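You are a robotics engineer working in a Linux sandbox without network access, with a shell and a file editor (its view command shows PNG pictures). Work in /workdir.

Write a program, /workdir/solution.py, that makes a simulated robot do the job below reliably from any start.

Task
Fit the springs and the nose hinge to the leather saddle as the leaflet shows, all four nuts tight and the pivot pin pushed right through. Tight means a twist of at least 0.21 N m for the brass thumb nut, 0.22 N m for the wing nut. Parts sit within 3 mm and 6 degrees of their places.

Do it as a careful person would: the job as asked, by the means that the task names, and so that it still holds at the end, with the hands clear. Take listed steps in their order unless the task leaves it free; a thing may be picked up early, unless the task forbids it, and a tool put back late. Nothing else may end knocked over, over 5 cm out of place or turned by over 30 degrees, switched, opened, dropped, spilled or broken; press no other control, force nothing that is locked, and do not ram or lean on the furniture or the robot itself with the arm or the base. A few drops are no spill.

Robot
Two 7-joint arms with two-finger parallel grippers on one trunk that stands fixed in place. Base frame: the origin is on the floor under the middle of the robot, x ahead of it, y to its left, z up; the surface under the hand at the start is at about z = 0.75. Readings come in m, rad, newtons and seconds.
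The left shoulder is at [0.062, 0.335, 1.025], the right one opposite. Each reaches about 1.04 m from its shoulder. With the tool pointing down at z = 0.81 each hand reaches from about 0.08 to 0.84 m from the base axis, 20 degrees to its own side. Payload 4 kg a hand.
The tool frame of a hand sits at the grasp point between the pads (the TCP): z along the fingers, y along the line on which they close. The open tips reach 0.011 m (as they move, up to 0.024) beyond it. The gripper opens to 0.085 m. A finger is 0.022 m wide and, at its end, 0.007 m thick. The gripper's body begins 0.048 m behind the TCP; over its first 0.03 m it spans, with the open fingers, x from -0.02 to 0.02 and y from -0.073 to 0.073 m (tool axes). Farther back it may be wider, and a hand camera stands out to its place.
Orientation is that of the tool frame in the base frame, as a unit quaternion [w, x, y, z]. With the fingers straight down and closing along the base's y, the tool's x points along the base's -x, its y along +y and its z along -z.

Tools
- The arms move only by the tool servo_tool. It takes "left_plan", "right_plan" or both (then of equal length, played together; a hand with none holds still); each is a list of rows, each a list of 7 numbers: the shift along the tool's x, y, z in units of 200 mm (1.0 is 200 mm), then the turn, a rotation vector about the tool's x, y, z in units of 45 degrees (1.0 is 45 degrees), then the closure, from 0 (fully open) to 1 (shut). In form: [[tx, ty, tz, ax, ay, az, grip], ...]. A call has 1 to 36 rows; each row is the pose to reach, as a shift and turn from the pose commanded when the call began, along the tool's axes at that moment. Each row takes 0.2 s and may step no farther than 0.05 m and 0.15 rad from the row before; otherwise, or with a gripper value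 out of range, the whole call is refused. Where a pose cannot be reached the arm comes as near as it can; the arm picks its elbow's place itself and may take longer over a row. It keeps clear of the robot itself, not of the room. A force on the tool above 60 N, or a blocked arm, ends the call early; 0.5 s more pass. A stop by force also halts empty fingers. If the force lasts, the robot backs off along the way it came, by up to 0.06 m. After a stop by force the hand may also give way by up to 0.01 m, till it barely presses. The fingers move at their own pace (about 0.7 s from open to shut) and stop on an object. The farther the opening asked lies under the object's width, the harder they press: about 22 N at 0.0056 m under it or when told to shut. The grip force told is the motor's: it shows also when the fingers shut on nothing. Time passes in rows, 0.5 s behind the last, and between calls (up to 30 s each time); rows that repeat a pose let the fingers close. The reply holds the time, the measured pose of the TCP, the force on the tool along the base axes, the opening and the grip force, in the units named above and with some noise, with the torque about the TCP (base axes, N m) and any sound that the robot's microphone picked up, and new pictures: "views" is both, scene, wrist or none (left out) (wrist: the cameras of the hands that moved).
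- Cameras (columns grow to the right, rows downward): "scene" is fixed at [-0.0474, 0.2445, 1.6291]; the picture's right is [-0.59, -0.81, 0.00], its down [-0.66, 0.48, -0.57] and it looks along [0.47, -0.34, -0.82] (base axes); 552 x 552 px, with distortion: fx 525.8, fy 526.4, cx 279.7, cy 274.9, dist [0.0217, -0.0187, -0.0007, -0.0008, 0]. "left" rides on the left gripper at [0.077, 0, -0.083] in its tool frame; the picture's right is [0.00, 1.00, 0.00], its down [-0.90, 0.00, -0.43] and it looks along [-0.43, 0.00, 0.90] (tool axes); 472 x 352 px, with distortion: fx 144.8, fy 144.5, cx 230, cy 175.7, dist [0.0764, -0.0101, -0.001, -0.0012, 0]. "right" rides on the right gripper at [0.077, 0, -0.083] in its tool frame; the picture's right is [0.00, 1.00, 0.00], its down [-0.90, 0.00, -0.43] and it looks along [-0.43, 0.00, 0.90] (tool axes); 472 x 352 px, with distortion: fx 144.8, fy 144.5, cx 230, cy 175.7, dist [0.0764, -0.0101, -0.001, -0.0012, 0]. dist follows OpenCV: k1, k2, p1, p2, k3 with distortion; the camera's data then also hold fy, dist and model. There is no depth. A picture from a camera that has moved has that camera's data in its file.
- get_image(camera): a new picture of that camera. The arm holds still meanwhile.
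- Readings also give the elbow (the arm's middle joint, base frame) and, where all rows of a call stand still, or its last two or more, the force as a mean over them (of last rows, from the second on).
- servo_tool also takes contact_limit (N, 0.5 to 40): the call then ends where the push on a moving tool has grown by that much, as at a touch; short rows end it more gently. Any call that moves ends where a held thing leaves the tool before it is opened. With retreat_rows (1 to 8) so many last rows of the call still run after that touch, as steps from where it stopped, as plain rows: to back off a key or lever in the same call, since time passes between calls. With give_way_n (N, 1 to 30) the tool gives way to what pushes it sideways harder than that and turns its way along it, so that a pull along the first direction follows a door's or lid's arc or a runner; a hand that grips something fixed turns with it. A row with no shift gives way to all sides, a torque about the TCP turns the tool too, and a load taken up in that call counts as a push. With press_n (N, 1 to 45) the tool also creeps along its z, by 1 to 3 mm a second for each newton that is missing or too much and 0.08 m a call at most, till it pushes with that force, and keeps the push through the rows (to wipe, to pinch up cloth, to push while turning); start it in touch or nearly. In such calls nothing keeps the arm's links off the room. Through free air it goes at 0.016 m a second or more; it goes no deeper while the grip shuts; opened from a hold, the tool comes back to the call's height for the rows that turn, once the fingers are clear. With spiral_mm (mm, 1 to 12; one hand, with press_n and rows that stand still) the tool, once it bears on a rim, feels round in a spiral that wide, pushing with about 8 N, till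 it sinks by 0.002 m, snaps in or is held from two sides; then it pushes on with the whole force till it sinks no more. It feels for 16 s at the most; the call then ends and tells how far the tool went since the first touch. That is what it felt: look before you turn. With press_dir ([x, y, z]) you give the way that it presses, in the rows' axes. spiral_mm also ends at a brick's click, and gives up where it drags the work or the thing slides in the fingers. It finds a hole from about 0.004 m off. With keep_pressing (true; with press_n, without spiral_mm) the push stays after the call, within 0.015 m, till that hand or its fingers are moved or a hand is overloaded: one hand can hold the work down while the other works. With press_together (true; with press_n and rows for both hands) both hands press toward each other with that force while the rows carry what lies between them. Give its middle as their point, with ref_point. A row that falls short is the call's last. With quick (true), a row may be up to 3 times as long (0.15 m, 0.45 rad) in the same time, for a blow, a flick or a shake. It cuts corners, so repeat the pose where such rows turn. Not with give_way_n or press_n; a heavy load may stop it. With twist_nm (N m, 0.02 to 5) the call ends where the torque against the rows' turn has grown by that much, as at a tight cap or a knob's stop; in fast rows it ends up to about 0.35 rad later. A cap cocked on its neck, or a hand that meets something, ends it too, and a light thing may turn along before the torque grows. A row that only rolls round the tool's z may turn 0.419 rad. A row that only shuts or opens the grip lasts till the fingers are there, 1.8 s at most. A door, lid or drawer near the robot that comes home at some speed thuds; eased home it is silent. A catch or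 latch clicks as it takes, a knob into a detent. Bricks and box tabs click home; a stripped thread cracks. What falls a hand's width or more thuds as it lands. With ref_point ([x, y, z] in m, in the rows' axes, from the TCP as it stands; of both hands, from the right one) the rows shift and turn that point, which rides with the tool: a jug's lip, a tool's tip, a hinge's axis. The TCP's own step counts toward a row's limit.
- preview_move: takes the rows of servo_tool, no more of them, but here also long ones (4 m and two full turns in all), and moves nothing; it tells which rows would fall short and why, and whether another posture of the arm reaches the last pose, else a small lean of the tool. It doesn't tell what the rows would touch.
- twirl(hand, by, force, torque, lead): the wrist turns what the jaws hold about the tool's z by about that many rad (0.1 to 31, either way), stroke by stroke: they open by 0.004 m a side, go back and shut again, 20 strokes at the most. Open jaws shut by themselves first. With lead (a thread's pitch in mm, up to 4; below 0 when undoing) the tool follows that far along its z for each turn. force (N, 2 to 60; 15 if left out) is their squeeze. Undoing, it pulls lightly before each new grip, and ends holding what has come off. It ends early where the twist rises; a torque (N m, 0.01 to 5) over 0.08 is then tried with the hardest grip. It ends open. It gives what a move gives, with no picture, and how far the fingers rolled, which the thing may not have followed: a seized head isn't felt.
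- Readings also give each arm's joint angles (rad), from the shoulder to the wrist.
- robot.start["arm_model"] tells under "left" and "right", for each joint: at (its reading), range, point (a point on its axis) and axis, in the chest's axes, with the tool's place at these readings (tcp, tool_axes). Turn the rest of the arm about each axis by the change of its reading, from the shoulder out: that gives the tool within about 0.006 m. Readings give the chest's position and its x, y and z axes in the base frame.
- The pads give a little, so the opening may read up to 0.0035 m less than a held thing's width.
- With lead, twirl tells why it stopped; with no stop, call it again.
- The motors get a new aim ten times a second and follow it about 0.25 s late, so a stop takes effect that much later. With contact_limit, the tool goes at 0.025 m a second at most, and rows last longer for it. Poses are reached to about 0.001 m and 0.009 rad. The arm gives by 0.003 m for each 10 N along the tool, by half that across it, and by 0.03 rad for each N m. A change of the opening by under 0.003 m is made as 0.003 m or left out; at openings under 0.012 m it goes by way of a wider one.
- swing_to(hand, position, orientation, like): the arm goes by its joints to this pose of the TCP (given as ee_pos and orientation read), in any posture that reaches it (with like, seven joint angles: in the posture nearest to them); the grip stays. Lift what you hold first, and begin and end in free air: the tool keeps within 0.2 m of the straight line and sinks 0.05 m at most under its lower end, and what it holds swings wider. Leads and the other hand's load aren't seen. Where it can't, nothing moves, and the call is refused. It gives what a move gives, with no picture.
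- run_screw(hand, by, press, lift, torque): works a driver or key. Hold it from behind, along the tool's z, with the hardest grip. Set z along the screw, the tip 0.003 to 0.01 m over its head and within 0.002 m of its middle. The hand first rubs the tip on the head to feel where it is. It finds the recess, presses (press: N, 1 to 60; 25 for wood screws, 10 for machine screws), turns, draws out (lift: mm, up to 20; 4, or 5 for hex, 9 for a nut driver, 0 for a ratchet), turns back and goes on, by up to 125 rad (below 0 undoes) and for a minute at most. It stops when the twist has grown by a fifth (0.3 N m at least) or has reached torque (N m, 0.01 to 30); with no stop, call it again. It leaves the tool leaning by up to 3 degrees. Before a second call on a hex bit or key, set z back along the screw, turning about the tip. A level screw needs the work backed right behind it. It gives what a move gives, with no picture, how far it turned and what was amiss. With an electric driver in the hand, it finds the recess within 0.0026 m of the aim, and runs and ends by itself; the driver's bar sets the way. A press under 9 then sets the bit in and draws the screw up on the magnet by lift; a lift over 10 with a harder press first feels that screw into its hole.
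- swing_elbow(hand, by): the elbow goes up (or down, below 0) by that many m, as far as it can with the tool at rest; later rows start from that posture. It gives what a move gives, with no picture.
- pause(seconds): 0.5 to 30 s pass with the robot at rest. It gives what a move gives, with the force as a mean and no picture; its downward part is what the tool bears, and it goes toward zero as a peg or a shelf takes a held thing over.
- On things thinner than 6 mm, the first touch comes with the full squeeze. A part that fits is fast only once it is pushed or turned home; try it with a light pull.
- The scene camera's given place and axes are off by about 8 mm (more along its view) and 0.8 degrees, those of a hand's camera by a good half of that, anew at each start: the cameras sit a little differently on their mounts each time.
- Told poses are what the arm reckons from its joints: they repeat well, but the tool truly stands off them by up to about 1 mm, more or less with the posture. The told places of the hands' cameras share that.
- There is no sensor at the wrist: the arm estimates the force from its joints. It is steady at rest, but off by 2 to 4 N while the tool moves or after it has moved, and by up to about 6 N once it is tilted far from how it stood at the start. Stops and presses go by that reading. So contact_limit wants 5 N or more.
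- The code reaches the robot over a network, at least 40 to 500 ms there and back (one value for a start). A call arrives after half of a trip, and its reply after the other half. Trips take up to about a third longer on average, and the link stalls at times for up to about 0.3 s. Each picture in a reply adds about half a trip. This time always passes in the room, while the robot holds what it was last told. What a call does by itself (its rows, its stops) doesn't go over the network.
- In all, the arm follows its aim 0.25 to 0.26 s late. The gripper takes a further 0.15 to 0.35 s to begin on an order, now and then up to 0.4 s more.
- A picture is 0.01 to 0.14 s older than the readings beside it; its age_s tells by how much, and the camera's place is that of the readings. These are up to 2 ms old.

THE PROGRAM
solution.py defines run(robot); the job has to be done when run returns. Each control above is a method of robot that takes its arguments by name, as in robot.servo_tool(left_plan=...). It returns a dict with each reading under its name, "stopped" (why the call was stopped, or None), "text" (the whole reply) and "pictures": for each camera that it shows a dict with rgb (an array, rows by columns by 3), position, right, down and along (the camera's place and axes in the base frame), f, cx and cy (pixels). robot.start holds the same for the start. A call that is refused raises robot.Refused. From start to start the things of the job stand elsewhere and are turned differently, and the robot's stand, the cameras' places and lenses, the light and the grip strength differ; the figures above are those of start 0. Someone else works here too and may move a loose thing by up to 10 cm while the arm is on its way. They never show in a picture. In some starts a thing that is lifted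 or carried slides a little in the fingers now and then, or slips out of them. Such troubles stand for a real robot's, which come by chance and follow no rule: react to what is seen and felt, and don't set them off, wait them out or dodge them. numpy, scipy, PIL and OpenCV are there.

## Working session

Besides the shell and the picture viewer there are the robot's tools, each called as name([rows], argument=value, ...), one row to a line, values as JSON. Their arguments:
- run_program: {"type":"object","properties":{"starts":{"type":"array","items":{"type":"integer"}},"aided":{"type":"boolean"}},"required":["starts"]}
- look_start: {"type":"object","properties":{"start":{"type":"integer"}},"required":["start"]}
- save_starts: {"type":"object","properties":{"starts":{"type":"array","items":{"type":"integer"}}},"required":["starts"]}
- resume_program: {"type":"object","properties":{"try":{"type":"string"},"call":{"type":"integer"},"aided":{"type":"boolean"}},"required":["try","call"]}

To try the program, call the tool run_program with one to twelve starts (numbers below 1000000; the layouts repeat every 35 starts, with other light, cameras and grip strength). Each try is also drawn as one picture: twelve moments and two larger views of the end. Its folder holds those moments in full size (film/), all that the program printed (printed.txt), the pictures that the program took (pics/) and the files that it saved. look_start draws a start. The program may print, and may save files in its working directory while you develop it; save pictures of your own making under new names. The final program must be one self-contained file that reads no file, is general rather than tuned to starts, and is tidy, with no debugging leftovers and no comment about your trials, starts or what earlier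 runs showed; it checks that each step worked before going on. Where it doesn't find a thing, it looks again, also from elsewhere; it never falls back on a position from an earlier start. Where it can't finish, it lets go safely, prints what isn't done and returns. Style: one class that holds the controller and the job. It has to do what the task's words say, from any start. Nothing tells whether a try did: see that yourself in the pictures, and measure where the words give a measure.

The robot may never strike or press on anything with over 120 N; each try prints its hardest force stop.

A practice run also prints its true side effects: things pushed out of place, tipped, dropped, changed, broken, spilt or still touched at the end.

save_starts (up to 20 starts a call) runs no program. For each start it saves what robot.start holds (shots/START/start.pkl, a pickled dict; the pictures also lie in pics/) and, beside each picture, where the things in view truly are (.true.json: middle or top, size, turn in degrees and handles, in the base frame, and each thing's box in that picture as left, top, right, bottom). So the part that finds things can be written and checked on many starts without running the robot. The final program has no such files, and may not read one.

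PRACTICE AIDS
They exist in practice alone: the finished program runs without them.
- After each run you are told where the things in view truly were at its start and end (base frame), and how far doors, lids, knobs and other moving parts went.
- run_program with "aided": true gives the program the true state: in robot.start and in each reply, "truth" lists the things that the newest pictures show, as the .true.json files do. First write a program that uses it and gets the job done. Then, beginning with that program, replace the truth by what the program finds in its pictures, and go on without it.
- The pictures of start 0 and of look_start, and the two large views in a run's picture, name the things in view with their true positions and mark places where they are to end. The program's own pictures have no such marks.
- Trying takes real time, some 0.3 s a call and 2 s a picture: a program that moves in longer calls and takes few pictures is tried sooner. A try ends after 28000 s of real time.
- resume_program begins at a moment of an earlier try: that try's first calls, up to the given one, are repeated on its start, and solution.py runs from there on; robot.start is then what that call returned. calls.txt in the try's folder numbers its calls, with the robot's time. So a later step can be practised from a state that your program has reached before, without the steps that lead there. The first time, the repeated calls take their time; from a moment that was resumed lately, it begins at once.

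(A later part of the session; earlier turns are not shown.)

```bash
cd /workdir && cat src/f_job.py | sed -n 380,723p; cat dev.py
```

```text
        """Pushes or tugs a part a little way over the table."""
        plan = plan_shove(arm, part, self.scene(arm, part), self.outline)
        if not plan:
            raise RuntimeError(f'there is no way to take the {part.kind.name}')
        self.make_room_for(arm)
        self.travel(arm, plan.pose @ shift(-0.06 * Z))
        self.set_opening(arm, plan.opening)
        short = self.push(arm, plan.pose, 2, stops=3)
        if short > 5 * MM:
            part.failed_picks.append(plan.pose)
            self.move(arm, plan.pose @ shift(-0.06 * Z), 10)
            raise RuntimeError(f'the fingers met something beside the {part.kind.name}')
        self.set_opening(arm, 0)
        if short > 0.5 * MM or plan.opening:
            self.move(arm, raised(arm.aim, MM))
        short = self.push(arm, shift(plan.sweep) @ arm.aim, stops=6)
        self.set_opening(arm, plan.opening)
        self.move(arm, shift(0.03 * Z - 0.1 * plan.sweep) @ arm.aim, 5)
        part.pose = shift(max(SHOVE - short, 0) * unit(plan.sweep)) @ part.pose

    def carry_out(self, plan):
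        self.make_room_for(plan.arm)
        self.take(plan)
        if plan.seat:
            self.fit_part(plan.arm)
        else:
            self.put_down(plan.arm, plan.goal)

    def take(self, plan):
        """Grips a part and lifts it. To get under the low wing of a rolled nut, the fingertips first feel for the ground."""
        arm, part, hold = plan.arm, plan.part, plan.hold
        out = way_out(plan.pick)
        self.travel(arm, shift(0.065 * out) @ plan.pick)
        self.set_opening(arm, hold.width + plan.spare)
        self.move(arm, shift(0.035 * out) @ plan.pick, 10)
        if not part.steady and has_moved(part, self.look(arm)):
            part.doubted = True
            raise RuntimeError(f'the {part.kind.name} seems to have moved')
        part.failed_picks.append(plan.pick)
        if self.push(arm, plan.pick, 2, stops=3) > 2 * MM:
            raise RuntimeError(f'the fingers met something beside the {part.kind.name}')
        rolled = not hold.sure and abs(part.pose[2, 1]) > 0.12
        if rolled and lowest(hand_at(hold.width).pads, plan.pick) < foot_of(part) + 4 * MM:
            self.push(arm, raised(plan.pick, -6 * MM), 0.5)
            self.move(arm, raised(arm.aim, tip_reach(hold.width) - tip_reach(arm.opening) + 0.5 * MM))
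        if not hold.least - 4 * MM < self.set_opening(arm, 0) < hold.width + 3 * MM:
            self.set_opening(arm, hold.width + plan.spare)
            raise RuntimeError(f'the fingers did not close properly on the {part.kind.name}')
        miss = step_between(plan.pick, self.measured(arm)) * [1, 0, 1, 0, 0, 0]
        plan.ideal, plan.grasp = plan.grasp, plan.grasp @ nudge(miss)
        arm.load, part.failed_picks = plan, []
        if part.kind is WASHER and part.pose[2, 2] > 0.99 and hover_gap(part, self.scene(arm)) > 4 * MM:
            self.things.append(thing_at(PEG, shift(*middle_of(part)[:2], TABLE)))
        self.move(arm, shift(0.035 * out) @ plan.pick, 7)
        self.carry_inward(arm)

    def carry_inward(self, arm):
        """Brings a load away from the table's near edge before the arm swings, so that it cannot fall to the floor."""
        short = self.outline[:, 0].min() + VERGE - arm.aim[0, 3]
        points = cloud_of(self.scene(arm))
        for lift in np.arange(0, 0.06, 0.015) if short > 0 else []:
            begin, end = raised(arm.aim, lift), shift(short, 0, lift) @ arm.aim
            if posture(arm, end) is not None and self.is_clear(arm, line(begin, end, 6), points, 0.015):
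                self.move(arm, begin, 7)
                return self.move(arm, end, 10)

    def let_go(self, arm):
        load, arm.load = arm.load, None
        self.set_opening(arm, load.hold.width + 8 * MM)
        self.move(arm, shift(0.03 * way_out(arm.aim)) @ arm.aim, 10)

    def check_load(self, arm, view):
        """Notes where a part has slid in the fingers."""
        load = arm.load
        if load.hold.sure:
            pose = view.tool @ inverse(load.grasp)
            seen = part_in_hand(load.part.kind, pose, view)
            if seen is not None:
                load.grasp = inverse(seen) @ view.tool

    def put_down(self, arm, goal):
        load = arm.load
        self.travel(arm, raised(goal @ load.grasp, 0.03))
        self.check_load(arm, self.look(arm))
        self.move(arm, raised(goal @ load.grasp, 0.02), 10)
        short = self.push(arm, raised(goal @ load.grasp, -8 * MM))
        load.part.pose = raised(goal, short - 8 * MM)
        self.let_go(arm)

    def lay_aside(self, arm):
        """Puts a held part down on a free spot, or else back where it was taken."""
        load, others = arm.load, self.scene(arm)
        load.seat, origin = None, load.pick @ inverse(load.ideal)
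        spots = free_spots(load.part.kind, others, self.outline, [arm], arm.aim[:3, 3])
        goals = [goal for attitude in (load.goal, origin) for goal in resting_goals(load.part.kind, attitude, spots)]
        _, goal, _ = best_goal(load, with_turning(goals, arm.aim, load.grasp), surroundings(others, None))
        self.put_down(arm, origin if goal is None else goal)

    def insert(self, arm, seat, goal):
        """Feels a held part into its seat, trying to all sides where it is blocked.

        A part that is well in and goes no farther has most likely slid in the fingers; a picture has to tell.
        """
        load = arm.load
        beyond, leeway = (4 * MM, 2 * MM) if seat.kind is PIN else (0, 2 * MM) if load.fall else (2 * MM, 1.8 * MM)
        well_in = min(seat.length - 8 * MM, load.fall + (40 if seat.kind is SPRING else 10) * MM)
        height, times_in = seat.length + HOVER - 3 * MM, 0
        for offset in PECKS:
            above, below = (goal @ shift(offset + each * Z) @ load.grasp for each in (height + 3 * MM, load.fall - beyond))
            short = self.peck(arm, above, below) - beyond
            height = load.fall + short
            times_in += height < well_in
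            if short < leeway or times_in == 7 and seat.kind is not PIN:
                return
            self.move(arm, shift(3 * MM * goal[:3, 2]) @ arm.aim, 5)
        self.move(arm, goal @ shift((height + 3 * MM) * Z) @ load.grasp, 5)
        self.move(arm, goal @ shift((seat.length + HOVER) * Z) @ load.grasp, 5)
        raise RuntimeError(f'the {seat.name} does not go in')

    def fit_part(self, arm):
        """Brings the held part over its seat, measures both again, puts it in and checks the outcome."""
        load = arm.load
        seat, place = load.seat, inverse(arm.saddle) @ load.goal
        hover = place @ shift((seat.length + HOVER) * Z)
        for _ in range(3):
            self.travel(arm, arm.saddle @ hover @ load.grasp, ROLL_ROOM if seat.twist else 0)
            view = self.look(arm)
            self.check_load(arm, view)
            self.track_saddle(arm, view)
            if np.abs(step_between(arm.aim, arm.saddle @ hover @ load.grasp)).max() < 12:
                break
        else:
            raise RuntimeError('the saddle or the part does not stay in its place')
        if self.reading(arm, 'grip_width') < load.hold.width - 4 * MM:
            raise RuntimeError(f'the {seat.kind.name} has turned in the fingers')
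        if np.linalg.norm(step_between(load.ideal, load.grasp)[:3]) > 12:
            raise RuntimeError(f'the {seat.kind.name} has slid to the fingertips')
        goal, seat.arm, seat.part, seat.grasp = arm.saddle @ place, arm, load.part, load.ideal
        if seat.twist:
            self.find_thread(arm, seat, goal)
            self.note_filled(seat)
            return self.tighten(arm, seat, self.start_nut(arm, seat, goal) @ seat.grasp)
        self.insert(arm, seat, goal)
        if seat.kind is HINGE:
            self.wedge_hinge(arm, goal)
        load.part.pose = goal
        self.let_go(arm)
        if seat.kind is PIN:
            self.push_pin(arm, goal)
        if self.is_seated(arm, seat, [self.look(arm)]):
            self.note_filled(seat)

    def note_filled(self, seat):
        self.things = [thing for thing in self.things if thing is not seat.part]
        seat.filled, seat.done, self.decoys = True, not seat.twist, []

    def wedge_hinge(self, arm, goal):
        """The hinge is nose-heavy; drawn toward the nose, its holes catch on the studs and it stays level."""
        self.move(arm, raised(arm.aim, MM))
        self.move(arm, shift(-1.8 * MM * goal[:3, 0]) @ arm.aim)
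        self.move(arm, raised(arm.aim, -MM))

    def push_pin(self, arm, goal):
        """Pushes the pin right through, with the side of the shut fingers on its head."""
        head = apply(goal, PIN.corners[:, 2].max() * Z)
        home = tool_pose(head, heading(-goal[:, 2])) @ shift(-PAD_HALF_WIDTH, 0, 5 * MM - tip_reach(0))
        behind = home @ shift(-0.015 * X)
        self.travel(arm, raised(behind, 0.035))
        self.set_opening(arm, 0)
        if self.push(arm, behind, 2, stops=3) < 2 * MM:
            self.push(arm, home @ shift(3 * MM * X), stops=3)
            self.move(arm, arm.aim @ shift(-4 * MM * X))
        self.move(arm, raised(arm.aim, 0.035), 10)

    # ------------------------------------------------------------ nuts

    def find_thread(self, arm, seat, goal):
        """Feels a held nut onto its stud: there it sinks lower than where its rim meets the stud's end."""
        load, top = arm.load, -np.inf
        beside = 3.5 * MM * load.grasp[:3, 1]
        for offset in [beside, *PECKS]:
            above, below = (goal @ shift(offset + (seat.length + each * MM) * Z) @ load.grasp for each in (4, -7))
            height = self.peck(arm, above, below)
            top = max(top, height)
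            if MM < height < top - 1.2 * MM:
                return
            self.move(arm, above, 5)
        raise RuntimeError(f'the {seat.name} does not find the thread')

    def start_nut(self, arm, seat, goal):
        """Gives a nut that sits on its stud a first turn and lets go; returns the pose it then has."""
        grasp, arm.load = arm.load.grasp, None
        nut = raised(arm.aim @ inverse(grasp), -0.7 * MM)
        poses = [screwed(nut, degrees) for degrees in np.linspace(0, FIRST_TURN, 32)]
        try:
            for half in (poses[:16], poses[16:]):
                self.play(arm, [step_between(arm.aim, pose @ grasp) for pose in half], [0] * len(half))
        finally:
            self.set_opening(arm, STROKES[seat.kind.name][1])
        seat.to_go = seat.length - 2 * MM - PITCH * FIRST_TURN / 360
        return shift(0.7 * MM * Z + seat.kind.middle[2] * (Z - goal[:3, 2])) @ poses[-1]

    def tighten(self, arm, seat, pose):
        """Runs a started nut down, stroke by stroke, from the tool pose at which its last turn ended."""
        stroke, opening = STROKES[seat.kind.name]
        while not seat.done and seat.to_go > (-1 if seat.kind is THUMB_NUT else -5) * MM:
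            self.move(arm, rolled_like(pose, arm.aim))
            self.roll(arm, pose @ turn(Z, -stroke), -1)
            try:
                if abs(self.set_opening(arm, 0) - seat.kind.grips[0].width) > 5 * MM:
                    raise RuntimeError(f'the fingers lost the {seat.name}')
                pose = raised(pose, -np.clip(seat.to_go, 0, PITCH * stroke / 360))
                seat.to_go -= PITCH * stroke / 360
                seat.done = self.turn_nut(arm, seat, pose)
            finally:
                self.set_opening(arm, opening)
        if seat.kind is THUMB_NUT:
            seat.done = self.pinch_tight(arm, seat, pose)
        if not seat.done:
            raise RuntimeError(f'the {seat.name} does not get tight')
        self.move(arm, raised(arm.aim, 0.035), 10)

    def turn_nut(self, arm, seat, pose):
        """One stroke; returns whether it ended with the nut tight."""
        for _ in range(4):
            if self.roll(arm, pose, 1, 23 if seat.to_go > MM else 6, twist_nm=0.35):
                return False
            if seat.to_go < 2 * MM and (seat.kind is THUMB_NUT or self.wrench(arm)):
                return seat.kind is WING_NUT
        raise RuntimeError(f'the {seat.name} binds on its way down')

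    def regain_nut(self, seat):
        """Finds a started nut on its stud again, and goes on with it."""
        arm, views = seat.arm, self.look_at_seat(seat)
        goal = arm.saddle @ seat.pose
        seen = max((fit(seat.kind, goal @ turn(Z, spin) @ shift(share * seat.length * Z), views, (1, 1, 3, 1, 1, 10))
                    for spin in range(0, 180, 20) for share in (0, 0.4, 0.8)), key=score_of)
        if seen.score < 0.15:
            seat.filled, seat.part.pose, seat.part.lost = False, goal, True
            self.things.append(seat.part)
            raise RuntimeError(f'the {seat.name} has come off')
        change = inverse(goal) @ seen.pose
        seat.to_go = max(change[2, 3], 0)
        nut = leant_to(arm, goal @ shift(seat.to_go * Z) @ turn(Z, heading(change[:, 0])))
        poses = [nut @ turn(Z, spin) @ seat.grasp for spin in range(0, 360, seat.kind.period or 15)]
        stroke, opening = STROKES[seat.kind.name]
        pose = min(poses, key=lambda pose: np.inf if (joints := posture(arm, pose, stroke)) is None else abs(joints[4]))
        self.travel(arm, raised(pose, 0.035), stroke)
        self.set_opening(arm, opening)
        if self.push(arm, pose, 2) > 2 * MM:
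            raise RuntimeError(f'the fingers met something beside the {seat.name}')
        self.roll(arm, pose @ turn(Z, stroke), 1)
        self.tighten(arm, seat, pose @ turn(Z, stroke))

    def wrench(self, arm):
        """Turns on in small steps; returns whether the twist at rest rose well over what is asked."""
        for _ in range(16):
            self.play(arm, np.tile([0, 0, 0, 0, 0, 3.0], (3, 1)), [0] * 3)
            if self.reading(arm, 'moment')[2] > 0.55:
                return True
        return False

    def pinch_tight(self, arm, seat, pose):
        """Turns a seated round nut as hard as the pads can; returns whether that is more than is asked."""
        for torque in (1.45 * seat.twist, 1.2 * seat.twist, 1.05 * seat.twist):
            self.move(arm, rolled_like(pose, arm.aim))
            self.readings = self.robot.twirl(hand=arm.side, by=3, force=60, torque=torque, lead=PITCH / MM)
            arm.aim, arm.opening = self.measured(arm), self.reading(arm, 'grip_width')
            if 'rose to the torque' in self.readings['text']:
                return True
        return False

    # ------------------------------------------------------------ the whole

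    def withdraw(self):
        """Frees and lifts both hands after a setback."""
        for arm in self.arms:
            try:
                if abs(self.joints(arm)[6]) > arm.limits[6] - 3:
                    self.glide(arm, [0, 0, 0, 0, 0, -15 * np.sign(self.joints(arm)[6])])
                if arm.aim[2, 3] < TABLE + 0.2:
                    self.move(arm, shift(0.03 * way_out(arm.aim)) @ arm.aim, 10)
                if arm.load:
                    self.lay_aside(arm)
            except self.setbacks as setback:
                print(f'While withdrawing: {setback}.')

    def advance(self, seat, attempt):
        """One step toward having a seat done."""
        spin = (0, 0, 30, -30)[attempt % 4]
        for arm in self.arms:
            if arm.load:
                self.lay_aside(arm)
        if seat.filled:
            return self.regain_nut(seat)
        if seat.part and not seat.twist and self.is_seated(seat.arm, seat, self.look_at_seat(seat, spin)):
            return self.note_filled(seat)
        if seat.kind is BLOCK and (seat.part or not seat.arm):
            seat.part = None
            self.measure_clevis(spin)
        seat.part = None
        parts = [thing for thing in self.things if thing.kind is seat.kind]
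        if not parts:
            seat.searches += 1
            return self.survey_again(spin)
        place = (self.arms[0].saddle @ seat.pose)[:3, 3]
        part = min(parts, key=lambda part: (part.tries // 5, not part.tries, np.linalg.norm(middle_of(part) - place)))
        part.tries += 1
        plan = self.prepare(part, seat, spin)
        stubborn = len(part.failed_picks) >= 2 and part.kind not in PROPPED
        if plan and not (stubborn and part.tries % 2):
            self.carry_out(plan)
        else:
            self.free_up(part, seat, spin)

    def fill(self, seat):
        for attempt in range(ATTEMPTS):
            try:
                self.advance(seat, attempt)
            except self.setbacks as setback:
                print(f'{seat.name}: {setback}.')
                self.withdraw()
            if seat.done:
                return
            if seat.searches > SEARCHES:
                break
        raise RuntimeError(f'the {seat.name} could not be fitted')

    def work(self):
        try:
            self.survey()
            for seat in self.seats:
                self.fill(seat)
            for arm in self.arms:
                self.park(arm)
        except self.setbacks as setback:
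            print(f'Giving up: {setback}.')
            self.withdraw()
        missing = [seat.name for seat in self.seats if not seat.done]
        print('Not done: ' + ', '.join(missing) + '.' if missing else 'All parts are fitted and all four nuts are tight.')


def run(robot):
    SaddleFitter(robot).work()
import os; os.environ["OMP_NUM_THREADS"]=os.environ["OPENBLAS_NUM_THREADS"]="1"
import pickle,glob,sys,time,os
for f in sorted(glob.glob('/workdir/src/*.py')): exec(compile(open(f).read(),f,'exec'))
from mont import mont
np.set_printoptions(suppress=True,linewidth=200,precision=2)
def rawview(p):
    T=shift(p['position']); T[:3,:3]=Rotation.from_matrix(np.c_[p['right'],p['down'],p['along']]).as_matrix()
    return Record(pose=T,lens=np.array([[p['f'],0,p['cx']],[0,p['fy'],p['cy']],[0,0,1]]),distortion=np.array(p['dist'],float),rgb=p['rgb'])
def tcp(r,h):
    T=shift(r[h+'_ee_pos']); T[:3,:3]=Rotation.from_quat(r[h+'_orientation'],scalar_first=True).as_matrix(); return T
def start(i): return pickle.load(open(f'/workdir/shots/{i}/start.pkl','rb'))
def survey(run,cache=True):
    f=f'/workdir/runs/{run}/cal.pkl'
    S=pickle.load(open(f'/workdir/runs/{run}/shots.pkl','rb')); vs=[]
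    for s in S:
        v=hand_view(s,Record(side=s['hand'],mount=np.eye(4),grey=np.ones(3)),s['pose'],s['width']); v.tag=s['tag']; vs.append(v)
    if cache and os.path.exists('/workdir/cache/'+run): cal=pickle.load(open('/workdir/cache/'+run,'rb'))
    else:
        T=rough_saddle(vs[:2]); cal={h:calibrate([v for v in vs if v.side==h and v.tag in (0,1,2)],T) for h in SIDES}
        os.makedirs('/workdir/cache',exist_ok=True); pickle.dump(cal,open('/workdir/cache/'+run,'wb'))
    for v in vs: v.pose=v.told@cal[v.side][0]
    for h in SIDES:
        g=colour_cast([v for v in vs if v.side==h and v.tag in(0,1,2)],cal[h][1])
        for v in vs:
            if v.side==h: v.classes=colour_classes(v.smooth,g)
    tr=[]
    for s in S:
        for t in s['truth'] or []:
            if not any(o['name']==t['name'] and np.linalg.norm(np.array(o['centre'])-t['centre'])<.005 for o in tr): tr.append(t)
    return vs[2:],cal,tr

TN={'leather washer':'thick leather washer','spacer':'hinge spacer','spring':'coil spring','cross bar':'spring cross bar','thumb nut':'brass thumb nut'}
def match(p,tr):
    L=[t for t in tr if t['name']==TN.get(p.kind.name,p.kind.name)]
    if not L: return None
    return min(L,key=lambda t:np.linalg.norm(np.array(t['centre'])-middle_of(p)))
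def draw(v,p,size=200,text=''):
    body,T=p.kind.body,p.pose
    idx=visible_edges(body,apply(inverse(T),v.pose[:3,3])); P=apply(T,body.points[idx]); px=project(v,P); P=P[in_picture(v,px,0)]; px=px[in_picture(v,px,0)]
    if not len(px): return np.zeros((size,size,3),np.uint8)
    c=(px.min(0)+px.max(0))/2; k=size/(np.ptp(px,axis=0).max()+14); M=np.array([[k,0,size/2-k*c[0]],[0,k,size/2-k*c[1]]])
    im=cv2.warpAffine(v.picture['rgb'],M,(size,size),flags=cv2.INTER_CUBIC)
    for q,ok in zip(px*k+M[:,2],is_shown(v,P,px)): cv2.circle(im,tuple(np.round(q*8).astype(int)),6,(0,120,255) if ok else (255,0,255),-1,cv2.LINE_AA,3)
    cv2.putText(im,text,(2,12),0,.42,(0,0,0),3); cv2.putText(im,text,(2,12),0,.42,(255,255,0)); return im
KINDS={k.name:k for k in list(globals().values()) if isinstance(k,Record) and hasattr(k,'grips')}
def parts_of(run): return [Record(kind=KINDS[n],pose=T,score=sc) for n,T,sc in pickle.load(open('/workdir/cache/'+run+'.parts','rb'))]
def records(run):
    R=[]
    for n in sorted(glob.glob(f'/workdir/runs/{run}/views*.pkl')):
        f=open(n,'rb')
        try:
            while True: R.append(Record(**pickle.load(f)))
        except Exception: pass
    return R
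def view_of(R,n):
    r=[r for r in R if r.tag=='view' and r.n==n][0]; v=hand_view(r.picture,r,r.tool,r.opening); v.n=n; v.truth=r.truth; v.saddle=r.saddle; return v
def part_of(r): return Record(kind=KINDS[r.kind],pose=r.pose)
def crop(v,point,half=30,size=240,text=''):
    c=project(v,np.array(point)*MM); k=size/2/half; im=cv2.warpAffine(v.picture['rgb'],np.array([[k,0,size/2-k*c[0]],[0,k,size/2-k*c[1]]]),(size,size),flags=cv2.INTER_CUBIC)
    cv2.putText(im,text or str(getattr(v,'n','')),(2,12),0,.42,(255,255,0)); return im
def rec_at(R,tag,pic): return [r for r in R if r.tag==tag and r.pics[-1]==pic]
def fitter(run,k):
    "offline controller in the state before seat k"
    s=start(int(run.split('start')[1])%35); F=SaddleFitter(Record(start=s,Refused=KeyError)); st=pickle.load(open(f'/workdir/runs/{run}/state{k}.pkl','rb')); R=records(run)
    F.outline=st['outline']; F.things=[thing_at(KINDS[n],p) for n,p in st['things']]
    for a,d in zip(F.arms,st['arms']): vars(a).update(d); a.view=view_of(R,[r.n for r in R if r.tag=='view' and r.side==a.side][0])
    for x in F.seats[:k]: x.filled=x.done=True
    return F,R
def say(p): return 'None' if not p else f"{p.arm.side} {'seat' if p.seat else 'down%.0f'%angle_between(p.goal[:3,2],Z)} w{p.hold.width*1e3:.0f} tilt {angle_between(p.pick[:3,2],-Z):.0f}/{angle_between((p.goal@p.grasp)[:3,2],-Z):.0f} side {np.degrees(np.arcsin(p.pick[2,1])):.0f} c{p.cost:.0f} sp{p.spare*1e3:.0f}"
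def survey_views(F,R,run):
    calls=pickle.load(open(f'/workdir/runs/{run}/state0.pkl','rb'))['calls']; A={a.side:a for a in F.arms}; out=[]
    for r in R:
        if r.tag=='view' and r.call<=calls: v=hand_view(r.picture,A[r.side],r.tool,r.opening); v.truth=r.truth; v.n=r.n; out.append(v)
    return out
```

```bash
cd /workdir && cat src/d_vision.py
```

```text
# ---------------------------------------------------------------- pictures

def colour_classes(rgb, grey):
    """For each of the COLOURS, 100 where a pixel may show it; glare may be any bright stuff."""
    balanced = np.log(rgb / grey + 6)
    red, yellow = balanced[..., 0] - balanced[..., 1], balanced[..., 1] - balanced[..., 2]
    glaring = rgb[..., :2].min(-1) > 235
    neutral = (red > -0.08) & (red < 0.12) & (yellow < 0.13)
    classes = {'iron': neutral & ~glaring | (rgb.max(-1) < 40), 'steel': neutral & (rgb[..., 1] > 70) | (rgb.min(-1) > 225),
               'leather': (red > 0.25) & (yellow > 0.15) & (yellow < 1.4 * red), 'red': (red > 0.3) & (red > 1.7 * yellow),
               'brass': (red > -0.06) & (yellow > 0.12 + 2.3 * red) | glaring, 'wood': (red > -0.04) & (yellow > 0.1) | glaring}
    return np.uint8(np.stack([classes[colour] for colour in COLOURS], -1)) * 100


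def hand_view(picture, arm, tool, opening):
    """A hand camera's picture with its data; free is how far its rays go before they meet a known thing."""
    told = shift(picture['position'])
    told[:3, :3] = Rotation.from_matrix(np.c_[picture['right'], picture['down'], picture['along']]).as_matrix()
    lens = np.array([[picture['f'], 0, picture['cx']], [0, picture['fy'], picture['cy']], [0, 0, 1]])
    rows, columns = picture['rgb'].shape[:2]
    view = Record(picture=picture, side=arm.side, tool=tool, opening=opening, told=told, pose=told @ arm.mount, lens=lens,
                  distortion=np.array(picture['dist'], float), smooth=cv2.GaussianBlur(np.float32(picture['rgb']), (0, 0), 0.5))
    pixels = np.dstack(np.meshgrid(np.arange(0.5, columns, 2), np.arange(0.5, rows, 2)))
    view.rays = np.float32(sight_lines(view, pixels) @ view.pose[:3, :3]).reshape(*pixels.shape[:2], 3)
    view.free = np.full(pixels.shape[:2], 9.0)
    view.classes = colour_classes(view.smooth, arm.grey)
    view = without(view, hand_at(opening).in_view, tool)
    view.free = cv2.erode(view.free, cv2.getStructuringElement(cv2.MORPH_CROSS, (3, 3)))
    return view


def without(view, shape, pose):
    """The view in which a shape of convex pieces hides what is behind it and no longer passes for metal."""
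    camera = inverse(pose) @ view.pose
    eye, rays, free = camera[:3, 3], view.rays @ camera[:3, :3].T, view.free.copy()
    for piece, faces in zip(shape.pieces, shape.planes):
        toward = unit(piece.mean(0) - eye)
        spread = (unit(piece - eye) @ toward).min()
        near = rays @ toward > (spread if spread > 0 else -1)
        free[near] = np.minimum(free[near], first_hit(faces, eye, rays[near]))
    classes = view.classes.copy()
    classes[cv2.resize(np.float32(free < view.free), classes.shape[1::-1]) > 0, :2] = 0
    return Record(**{**vars(view), 'free': free, 'classes': classes})


def masking(view, things):
    for thing in things:
        view = without(view, thing.kind.body, thing.pose)
    return view


def is_shown(view, points, pixels):
    cells = np.clip(pixels / 2 + 0.25, 0, np.array(view.free.shape[::-1]) - 1).astype(int)
    distances = np.linalg.norm(points - view.pose[:3, 3], axis=-1)
    return in_picture(view, pixels) & (distances < view.free[cells[..., 1], cells[..., 0]] + 4 * MM)


def colours_at(view, points, method=cv2.INTER_LINEAR):
    """The colours at a two-dimensional array of points, and which of these the picture shows."""
    pixels = project(view, points)
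    return sample(view.smooth, pixels, method), is_shown(view, points, pixels)


def level_grid(x0, x1, y0, y1, z, cell):
    x, y = np.meshgrid(np.arange(x0, x1, cell), np.arange(y0, y1, cell))
    return np.dstack([x, y, np.full(x.shape, z)])


# ---------------------------------------------------------------- the saddle

def rough_saddle(views):
    """The saddle's pose from its brown rim round a grey plate."""
    cell, half = 3 * MM, 80
    grid = level_grid(0.1, 1.1, -0.7, 0.7, TABLE + PLATE_TOP, cell)
    ridges, counts = 0, 0
    for view in views:
        colour, shown = colours_at(view, grid)
        redness = np.log((colour[..., 0] + 8) / (colour[..., 1] + 8))
        ridges += np.minimum(cv2.morphologyEx(redness, cv2.MORPH_TOPHAT, np.ones((13, 13))), 0.4) / 0.4 * shown
        counts += shown
    ridges = np.float32(ridges / np.maximum(counts, 1))
    matches = []
    for yaw in range(-45, 46, 2):
        outline = [np.int32((apply(turn(Z, yaw), RIVETS)[:, :2] / cell + half) * 8)]
        rim = cv2.polylines(np.zeros((2 * half + 1,) * 2, np.float32), outline, True, 1, 1, shift=3)
        inside = cv2.fillPoly(rim * 0, outline, 1, shift=3)
        band = cv2.erode(inside, np.ones((5, 5))) - cv2.erode(inside, np.ones((11, 11)))
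        _, score, _, (column, row) = cv2.minMaxLoc(cv2.filter2D(ridges, -1, rim / rim.sum() - band / band.sum()))
        matches.append((shift(*grid[row, column, :2], TABLE) @ turn(Z, yaw), score))
    return max(matches, key=lambda match: match[1])[0]


def rivets_seen(view, saddle, scales=(1,)):
    """The rivets, yellow or glinting white, near a guess of the saddle's pose: their places on it and their pixels."""
    grid = level_grid(-0.245, 0.105, -0.16, 0.16, RIVETS[0, 2], 0.5 * MM)
    colour, shown = colours_at(view, apply(saddle, grid), cv2.INTER_CUBIC)
    red, green, blue = colour.transpose(2, 0, 1)
    yellow = 1.3 * green - blue + 2 * np.maximum(np.minimum(red, green) - 200, 0)
    blobs = cv2.GaussianBlur(yellow, (0, 0), 3) - cv2.GaussianBlur(yellow, (0, 0), 5)
    peaks = ((blobs == cv2.dilate(blobs, np.ones((17, 17)))) & (blobs > 3) & shown
             & ((red > 1.15 * blue) & (red > green) | (red > 230)))
    spots, pixels = grid[peaks][:, :2], project(view, apply(saddle, grid[peaks]))
    best = 0, None
    for yaw, scale in itertools.product(range(-8, 9), scales):
        places = apply(turn(Z, yaw), RIVETS)[:, :2] * scale
        offsets = (spots[:, None] - places).reshape(-1, 2)
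        offsets = offsets[np.linalg.norm(offsets, axis=1) < 0.03]
        if len(offsets):
            votes = np.exp(-0.5 * ((offsets[:, None] - offsets) ** 2).sum(2) / (1.5 * MM) ** 2).sum(1)
            if votes.max() > best[0]:
                best = votes.max(), places + offsets[votes.argmax()]
    if best[0] < 4:
        return RIVETS[:0], pixels[:0]
    distances, nearest = cKDTree(spots).query(best[1])
    return RIVETS[distances < 3 * MM], pixels[nearest[distances < 3 * MM]]


def slid(pose, step):
    """A pose moved on the table by x and y (mm) and a turn."""
    return pose @ nudge([step[0], step[1], 0, 0, 0, step[2]])


def softened(errors):
    """Residuals whose squares grow only slowly for outliers."""
    return np.sign(errors) * np.sqrt(4 * np.log1p(errors ** 2 / 4))


def calibrate(views, saddle):
    """The camera's true place on its mount and the saddle's pose, from views taken with one hand."""
    sightings = [(view, *rivets_seen(view, saddle, np.arange(0.94, 1.061, 0.015))) for view in views]
    sightings = [sighting for sighting in sightings if len(sighting[1]) >= 10]
    if len(sightings) < 2:
        return None

    def residuals(x, noise):
        errors = []
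        for (view, places, pixels), play in zip(sightings, x[9:].reshape(-1, 6)):
            view.pose = view.told @ nudge(x[:6] + play)
            errors.append((project(view, apply(slid(saddle, x[6:9]), places)) - pixels).ravel() / noise)
        return np.r_[softened(np.concatenate(errors)), x[:6] / [4, 4, 8, 0.5, 0.5, 0.5],
                     (x[9:].reshape(-1, 6) / [0.5, 0.5, 0.5, 0.05, 0.05, 0.05]).ravel()]

    x = np.zeros(9 + 6 * len(sightings))
    for noise in (2, 0.2):
        x = least_squares(residuals, x, args=(noise,)).x
    return nudge(x[:6]), slid(saddle, x[6:9])


def colour_cast(views, saddle):
    """How a camera renders the grey of the saddle's plate."""
    points = apply(saddle, level_grid(-0.06, 0.04, -0.04, 0.04, PLATE_TOP, 4 * MM))
    grey = np.median(np.vstack([colour[shown] for colour, shown in (colours_at(view, points) for view in views)]), 0)
    return grey / grey.mean()


def refine_saddle(view, saddle):
    """The saddle's pose as one calibrated picture shows it, or None if too few rivets agree."""
    places, pixels = rivets_seen(view, saddle)
    if len(places) < 6:
        return None

    def errors(x):
        return (project(view, apply(raised(slid(saddle, x), x[3] * MM), places)) - pixels).ravel()

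    x = np.zeros(4)
    for noise in (10, 1, 0.2):
        x = least_squares(lambda x: np.r_[softened(errors(x) / noise), x[3] / 0.3], x).x
    return slid(saddle, x) if (np.abs(errors(x)).reshape(-1, 2).max(1) < 0.8).sum() >= 6 else None


# ---------------------------------------------------------------- fitting models to pictures

def inner_points(part_kind, count):
    skin = part_kind.body.skin
    return skin[np.linspace(0, len(skin) - 1, count).astype(int)] * 0.9 + part_kind.middle * 0.1


def colour_share(part_kind, pose, views):
    """How much of what the pictures show in a part's place has the part's colour."""
    points = apply(pose, inner_points(part_kind, 100))[None]
    matches = np.concatenate([sample(view.classes, pixels)[is_shown(view, points, pixels), part_kind.colour]
                              for view in views for pixels in [project(view, points)]])
    return matches.sum() / (len(matches) + 1) / 100


def edges_near(view, pixels, normals, reach):
    """How far along each normal the picture has an edge, and how clear that edge is (0 to 1)."""
    steps = np.arange(-reach - 1, reach + 1.01, 0.5)
    across = pixels[:, None] + normals[:, None] * steps[:, None]
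    along = normals[:, None, ::-1] * [0.5, -0.5]
    ahead, behind = (sample(view.smooth, across + side * along, cv2.INTER_CUBIC) for side in (1, -1))
    profile = (ahead + behind) / 2
    rise = np.linalg.norm(profile[:, 2:] - profile[:, :-2], axis=2)
    peak = (rise[:, 1:-1] >= rise[:, :-2]) & (rise[:, 1:-1] > rise[:, 2:])
    clarity = peak * rise[:, 1:-1] ** 2 / (rise[:, 1:-1] ** 2 + 3 * ((ahead - behind)[:, 2:-2] ** 2).sum(2) + 100)
    best = (clarity * rise[:, 1:-1] ** 0.3 * np.exp(-1.4 * (steps[2:-2] / reach) ** 2)).argmax(1)
    each = np.arange(len(best))
    before, at, after = (rise[each, best + k] for k in range(3))
    offsets = steps[best + 2] + np.clip(0.25 * (before - after) / np.minimum(before - 2 * at + after, -1e-6), -0.25, 0.25)
    return offsets, clarity[each, best]


def edge_offsets(part_kind, pose, view, index, reach):
    """Per edge sample: its miss in pixels, the edge's clarity, its length, and how the miss changes with the pose."""
    points = apply(pose, part_kind.body.points[index])
    probes = project(view, points[:, None] + np.vstack([0 * X, X, Y, Z]) * 0.1 * MM)
    shown = is_shown(view, points, probes[:, 0])
    slopes = (probes[:, 1:] - probes[:, :1]) * 10
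    runs = np.einsum('nk,nkj->nj', part_kind.body.runs[index] @ pose[:3, :3].T / MM, slopes)
    normals = unit(runs)[:, ::-1] * [1, -1]
    pull = np.einsum('nkj,nj->nk', slopes, normals)
    levers = np.radians(points - apply(pose, part_kind.middle)) / MM
    misses, clarity = edges_near(view, probes[:, 0], normals, reach)
    lengths = np.linalg.norm(runs, axis=1) * (0.8 * shown + 0.2 * in_picture(view, probes[:, 0]))
    return np.c_[misses, clarity * shown, lengths, np.linalg.norm(levers[:, :2], axis=1), pull, np.cross(levers, pull)]


def fit(part_kind, pose, views, slack, reaches=(3, 2.5, 2, 1.5, 1.5), axes=np.eye(3), by_glint=None):
    """A part, moved from a guessed pose until its edges lie on those of the pictures.

    Slack is how far it is expected to shift (mm) along the axes and to turn about them.
    Its support, from 0 to 1, is the share of its edges, of all directions, that the pictures bear out.
    A lying spacer mirrors the table, so that often only its glint is seen.
    """
    if by_glint is None and part_kind is SPACER and abs(pose[2, 2]) < 0.7:
        return max((fit(part_kind, pose, views, slack, reaches, axes, way) for way in (False, True)), key=score_of)
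    moved = np.zeros(6)
    spread = np.kron(np.eye(2), axes) / slack
    stiffness = spread @ spread.T
    for count, reach in enumerate([*reaches, 1.5]):
        if count % 3 == 0:
            up = pose[2, :3] if by_glint else None
            seen = [visible_edges(part_kind.body, apply(inverse(pose), view.pose[:3, 3]), up) for view in views]
        found = np.vstack([edge_offsets(part_kind, pose, view, index, reach) for view, index in zip(views, seen)])
        (misses, clarity, lengths, levers), rates = found[:, :4].T, found[:, 4:]
        if count < len(reaches):
            weighted = rates.T * clarity * np.minimum(lengths / 2, 1) / ((0.25 * reach) ** 2 + misses ** 2)
            step = np.linalg.solve(weighted @ rates + stiffness, weighted @ misses - stiffness @ moved)
            moved += step
            middle = apply(pose, part_kind.middle)
            pose = shift(middle) @ nudge(step) @ shift(-middle) @ pose
    ways = np.radians(np.arange(0, 180, 30))
    shares = np.c_[unit(rates[:, :2]) @ [np.cos(ways), np.sin(ways)], levers / levers.max()] ** 4 * lengths[:, None]
    supports = (clarity * np.exp(-2 * misses ** 2)) @ shares / (shares.sum(0) + 5)
    support = np.sqrt(supports.min() * supports.mean())
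    colouring = (0.7 if part_kind in (BLOCK, WASHER) else 1.5) * colour_share(part_kind, pose, views)
    return Record(kind=part_kind, pose=pose, support=support, score=support * min(1, 0.4 + colouring))


def score_of(part):
    return part.score


def best_spin(part_kind, pose, views, slack):
    """A fit that is tried at several turns where the part's winding shows them."""
    spins = range(0, 360, 90) if part_kind is SPRING else [0]
    return max((fit(part_kind, pose @ turn(Z, spin), views, slack) for spin in spins), key=score_of)


def middle_of(part):
    return apply(part.pose, part.kind.middle)


def foot_of(part):
    return apply(part.pose, part.kind.corners)[:, 2].min()


# ---------------------------------------------------------------- searching the table

LAYER = 4.5 * MM
WIDE_FIT = (4, 4, 4, 10, 10, 10), (5, 4, 3, 2.5, 2, 1.5)


def edge_volume(views, bounds, layers, level=TABLE, cell=2 * MM):
    """How well the pictures agree on a level edge, for eight directions, and on each colour, in layers over a surface."""
    grid = level_grid(*bounds, level, cell)
    votes = np.zeros((8 + len(COLOURS), layers, *grid.shape[:2]), np.int8)
    for layer in range(layers):
        field, tint, weights = 0, 0, 0.02
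        for view in views:
            points = grid + layer * LAYER * Z
            pixels = project(view, points)
            flat, shown = sample(view.smooth, pixels), is_shown(view, points, pixels)
            slope = cv2.Sobel(flat, -1, 1, 0, scale=1 / 8) + 1j * cv2.Sobel(flat, -1, 0, 1, scale=1 / 8)
            weight = np.float32(shown * unit(view.pose[:3, 3] - points)[..., 2] ** 6)
            field += weight * (slope ** 2).sum(2) / ((np.abs(slope) ** 2).sum(2) + 100)
            tint += weight[..., None] * sample(view.classes, pixels)
            weights += weight
        votes[:8, layer] = [-100 * (field * np.exp(-0.25j * np.pi * k)).real / weights for k in range(8)]
        votes[8:, layer] = tint.transpose(2, 0, 1) / weights
    return Record(grid=grid, cell=cell, open=np.ones(grid.shape[:2], np.uint8), votes=votes[:8], tints=votes[8:])


def guesses(part_kind, volume, count, variants=2):
    """The poses at which a part's edges, as seen from above, gather the most votes."""
    layers, rows, columns = volume.votes[0].shape
    votes = [each.ravel() for each in [*volume.votes, volume.tints[part_kind.colour]]]
    poses, ceiling = [], (layers - 5.6) * LAYER
    for rest in part_kind.rests:
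        rest = rest @ shift(-part_kind.middle)
        rest = raised(rest, -apply(rest, part_kind.corners)[:, 2].min())
        index = visible_edges(part_kind.body, apply(inverse(rest), 0.5 * Z))
        points, runs = apply(rest, part_kind.body.points[index]), part_kind.body.runs[index] @ rest[:3, :3].T
        reached = np.cumsum(np.linalg.norm(runs[:, :2], axis=1) * (points[:, 2] < ceiling))
        chosen = np.searchsorted(reached, (np.arange(60) + 0.5) / 60 * reached[-1])
        inner = apply(rest, inner_points(part_kind, 24))
        points, runs = np.vstack([points[chosen], inner[inner[:, 2] < ceiling]]), runs[chosen]
        period = part_kind.period if abs(rest[2, 2]) > 0.999 else 360
        if part_kind.reversible and abs(rest[2, 2]) < 0.001:
            period = 180
        yaws = np.arange(0, period or 1, np.clip(np.degrees(4 * MM / part_kind.radius), 2, 15))
        peaks = []
        for yaw in yaws:
            cells = np.round(apply(turn(Z, yaw), points) / [volume.cell, volume.cell, LAYER]).astype(int)
            total = np.zeros((6, rows, columns), np.int16)
            ways = np.round((heading(runs.T) + yaw) / 22.5).astype(int) % 8
            for offset, way in itertools.zip_longest(cells @ [1, columns, rows * columns], ways, fillvalue=8):
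                shifted = votes[way][max(offset, 0):offset + total.size]
                total.ravel()[max(-offset, 0):][:len(shifted)] += shifted
            top = total.max(0) * volume.open
            spots = np.argwhere((top == cv2.dilate(top, np.ones((5, 5)))) & (top > top.max() // 2))
            peaks += [(top[row, column], yaw, volume.grid[row, column] + total[:, row, column].argmax() * LAYER * Z)
                      for row, column in spots[np.argsort(-top[tuple(spots.T)])[:count]]]
        kept = []
        for _, yaw, place in sorted(peaks, key=lambda peak: -peak[0]):
            rivals = [other for other, there in kept if np.linalg.norm((place - there)[:2]) < 0.5 * part_kind.radius]
            if len(kept) < count and len(rivals) < variants and all(abs(wrap(yaw - other)) > 25 for other in rivals):
                kept.append((yaw, place))
        poses += [shift(place) @ turn(Z, yaw) @ rest for yaw, place in kept]
    return poses


def best_views(views, point, count=4):
    showing = [view for view in views if is_shown(view, point, project(view, point))]
    showing.sort(key=lambda view: np.linalg.norm(view.pose[:3, 3] - point))
    return [view for view in showing if view.side == showing[0].side][:count]


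def candidates(part_kind, volume, views, count, known):
    """Distinct places where the pictures may show a part; for the pin, these include the boards' cradle."""
    cradles = [thing.pose @ turn(Z, yaw) @ IN_CRADLE for thing in known if thing.kind is BOARD for yaw in (0, 180)]
    parts = []
    for pose in guesses(part_kind, volume, count) + (cradles if part_kind is PIN else []):
        near = best_views(views, apply(pose, part_kind.middle)) or views
        if part_kind.grips:
            parts.append(fit(part_kind, pose, near, (4, 4, 4, 6, 6, 8)))
        else:
            asides = np.linspace(-0.06, 0.06, 7) if part_kind is LEAFLET else [0]
            parts += [fit(part_kind, raised(pose, TABLE - pose[2, 3]) @ shift(aside * Y), near,
                          (9, 9, 1, 0.2, 0.2, 3), (9, 6, 4, 3, 2, 1.5)) for aside in asides]
    return parts


def overlap(part, other):
    """Whether two parts would take up the same room."""
    if np.linalg.norm(middle_of(part) - middle_of(other)) > part.kind.radius + other.kind.radius:
        return False
    outlines = [cv2.convexHull(np.float32(apply(each.pose, each.kind.corners)[:, :2] / MM)) for each in (part, other)]
    return cv2.intersectConvexConvex(*outlines)[0] > 0.6 * min(cv2.contourArea(outline) for outline in outlines)


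def choose(parts, wanted, taken=()):
    """The best supported of the candidate parts, one for each of the wanted kinds."""
    wanted, chosen = list(wanted), []
    for part in sorted(parts, key=lambda part: -part.score * (0.55 if part.kind is SPACER else 1)):
        likely = part.score > (0.14 if part.kind is SPACER else 0.2)
        if likely and part.kind in wanted and not any(overlap(part, other) for other in [*taken, *chosen]):
            wanted.remove(part.kind)
            chosen.append(part)
    return chosen


def close_off(volume, things, and_floor, verge):
    """Takes out of the search the votes that known things account for, and the floor with a verge of the table."""
    grey = (cv2.blur(np.float32(volume.tints[0, 0]), (5, 5)) > 50) & and_floor
    taken = cv2.dilate(cv2.erode(np.uint8(grey), np.ones((31, 31))), np.ones((29 + verge,) * 2))
    borders = np.zeros_like(taken)
    for thing in things:
        for piece in thing.kind.body.pieces:
            if apply(thing.pose, piece)[:, 2].max() < volume.grid[0, 0, 2] + MM:
                continue
            outline = cv2.convexHull(np.int32((apply(thing.pose, piece) - volume.grid[0, 0])[:, :2] / volume.cell + 0.5))
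            if thing.kind is BOARD:
                cv2.polylines(borders, [outline], True, 1)
            else:
                cv2.fillConvexPoly(taken, outline, 1)
    volume.open &= 1 - taken
    volume.tints[:, :, taken > 0] = 0
    for votes in volume.votes:
        votes[:, cv2.dilate(taken | borders, np.ones((5, 5))) > 0] //= 3


def search(views, bounds, wanted, known, level=TABLE):
    """Finds one thing for each of the wanted kinds within bounds, large ones first."""
    found = []
    for stage in ((LEAFLET, BOARD), (BAR, HINGE, SPRING), (BLOCK, CUP, WASHER, PIN, THUMB_NUT, WING_NUT, SPACER)):
        missing = [each for each in wanted if each in stage]
        if not missing:
            continue
        known_parts = [thing for thing in known + found if thing.kind is not BOARD]
        masked = [masking(view, known_parts) for view in views]
        volume = edge_volume(masked, bounds, 21 if SPRING in missing else 16, level)
        for count, verge in ((6, 0), (20, 0), (20, 44)):
            close_off(volume, known + found, LEAFLET not in stage and level == TABLE, verge)
            parts = [part for each in stage if each in missing
                     for part in candidates(each, volume, masked, count + 4 * missing.count(each), known + found)]
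            for part in parts:
                part.score *= 0.6 if part.kind not in PROPPED and hover_gap(part, known + found) > 9 * MM else 1
            for part in choose(parts, missing, [thing for thing in known + found if thing.kind.grips]):
                missing.remove(part.kind)
                found.append(part)
    return found


def around(point, reach):
    return point[0] - reach, point[0] + reach, point[1] - reach, point[1] + reach


def search_all(views, bounds, wanted, known, on_saddle=True):
    """Finds the wanted kinds within bounds, on the table or on the saddle's plate."""
    found = search(views, bounds, wanted, known)
    parts = [each for each in wanted if each.grips]
    if on_saddle:
        saddle = next(thing for thing in known if thing.kind is SADDLE)
        found += [each for each in search(views, around(middle_of(saddle), 0.16), parts, known, TABLE + PLATE_TOP)
                  if surface_under(middle_of(each)[None], [saddle])[0] > TABLE]
    return [each for each in found if not each.kind.grips] + choose(found, parts)


def surface_under(points, things, inset=0):
    """The height of the table, board or saddle plate under each point."""
    heights = np.full(len(points), TABLE)
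    for thing in things:
        if thing.kind in (BOARD, SADDLE):
            local = apply(inverse(thing.pose), points) * [1, 1, 0]
            for piece, faces in zip(thing.kind.body.pieces[:3], thing.kind.body.planes):
                walls = faces[np.abs(faces[:, 2]) < 0.05]
                heights[(local @ walls[:, :3].T + walls[:, 3]).max(1) < -inset] = TABLE + piece[:, 2].max()
    return heights


def hover_gap(part, things):
    """How high a part would hang over the table, a board or the saddle's plate."""
    corners = apply(part.pose, part.kind.corners)
    below = [thing for thing in things if thing.kind is BOARD or corners[:, 2].min() > TABLE + 0.03]
    return (corners[:, 2] - surface_under(corners, below, 2 * MM)).min()


def unrolled(pose):
    """The pose spun about its own z so that its y lies level."""
    return pose @ turn(Z, np.degrees(np.arctan(pose[2, 1] / pose[2, 0])) if abs(pose[2, 0]) > 1e-6 else 0)


def levelled(part):
    """The part's pose with the axis that is nearest to upright made exactly so."""
    pose = part.pose if part.kind.period else unrolled(part.pose)
    axis = pose[:3, np.abs(pose[2, :3]).argmax()]
    axis = axis * np.sign(axis[2])
    return shift(middle_of(part)) @ turn(unit(np.cross(axis, Z)), angle_between(axis, Z)) @ shift(-middle_of(part)) @ pose


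def share_within(part, other):
    """How much of a part would lie inside another."""
    points = apply(inverse(other.pose) @ part.pose, inner_points(part.kind, 60))
    return np.any([(points @ faces[:, :3].T + faces[:, 3]).max(1) < -MM for faces in other.kind.body.planes], 0).mean()


def pinpoint(part, views, others):
    """The exact pose of a part near its known place, from close views."""
    def likelihood(each):
        gap, level = hover_gap(each, others), np.allclose(levelled(each)[:3, 2], each.pose[:3, 2], atol=1e-3)
        afloat = 0.9 if part.kind in PROPPED else 0.7
        return (each.score * (0.7 if gap < -4 * MM else afloat if gap > 3 * MM else 1)
                * (0.3 if any(share_within(each, other) > 0.35 for other in others if other.kind.grips) else 1)
                * (1 if level else 0.68 if part.kind in (SPRING, SPACER) else 0.86)
                * (1 if each.pose[2, 2] > 0.9 else 0.93 if each.pose[2, 2] > -0.7 else 0.8))

    def at_rest(each):
        rest = Record(kind=part.kind, pose=levelled(each))
        gap = hover_gap(rest, others)
        grounded = abs(gap) < (6 if part.kind in (SPRING, SPACER) else 3) * MM
        slack = 3, 3, 0.001 if grounded else 3, 0.001, 0.001, 8
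        return best_spin(part.kind, raised(rest.pose, -gap * grounded), views, slack)

    middle = middle_of(part)
    floor = TABLE + PLATE_TOP if foot_of(part) > TABLE + 0.035 else TABLE
    volume = edge_volume(views, around(middle, part.kind.radius + 0.025), 21, floor, 1.5 * MM)
    volume.open[np.linalg.norm((volume.grid - middle)[..., :2], axis=2) > 0.025] = 0
    fits = [fit(part.kind, pose, views, *WIDE_FIT) for pose in [part.pose] + guesses(part.kind, volume, 4, 4)]
    best = max(fits, key=likelihood)
    centre = shift(middle_of(best))
    fits += [fit(part.kind, centre @ turn(Z, flip) @ turn(axis, degrees) @ inverse(centre) @ best.pose, views, *WIDE_FIT)
             for flip in (0, 180) for axis in best.pose[:3, :3].T for degrees in (22, -22)]
    fits = [best_spin(part.kind, each.pose, views, (3, 3, 3, 8, 8, 8)) for each in sorted(fits, key=likelihood)[-5:]]
    return max(fits + [at_rest(each) for each in fits], key=likelihood)


def has_moved(part, view):
    """Whether one more picture speaks against a part's known place."""
    still = fit(part.kind, part.pose, [view], [0.2] * 6, (1.5, 1.5))
    seen = fit(part.kind, part.pose, [view], (3, 3, 0.05, 0.05, 0.05, 3), (5, 4, 3, 2, 1.5))
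    return still.score < max(0.12, 0.5 * seen.score)


def part_in_hand(part_kind, pose, view):
    """The pose of a held part, which may have slid or turned between the pads; None if it is not made out."""
    covered = apply(pose, part_kind.corners)[:, 2].max() - lowest(hand_at(view.opening).pads, view.tool)
    fits = [fit(part_kind, raised(pose, -drop * MM), [view], (2, 1, 1, 0.3, 2, 0.3), axes=view.tool[:3, :3])
            for drop in np.arange(0, np.clip(covered / MM, 7, 7 if part_kind is SPRING else 25), 3)]
    seen = max(fits, key=lambda each: each.score * (1.25 if each is fits[0] else 1))
    return seen.pose if seen.score > 0.2 else None


def find_rails(views, boards):
    """The rails and the cradle that one of the boards carries."""
    return max((fit(RAILS, board.pose @ turn(Z, yaw), best_views(views, middle_of(board)) or views, [0.3] * 6, (2,))
                for board in boards for yaw in (0, 180)), key=lambda rails: rails.support)
```

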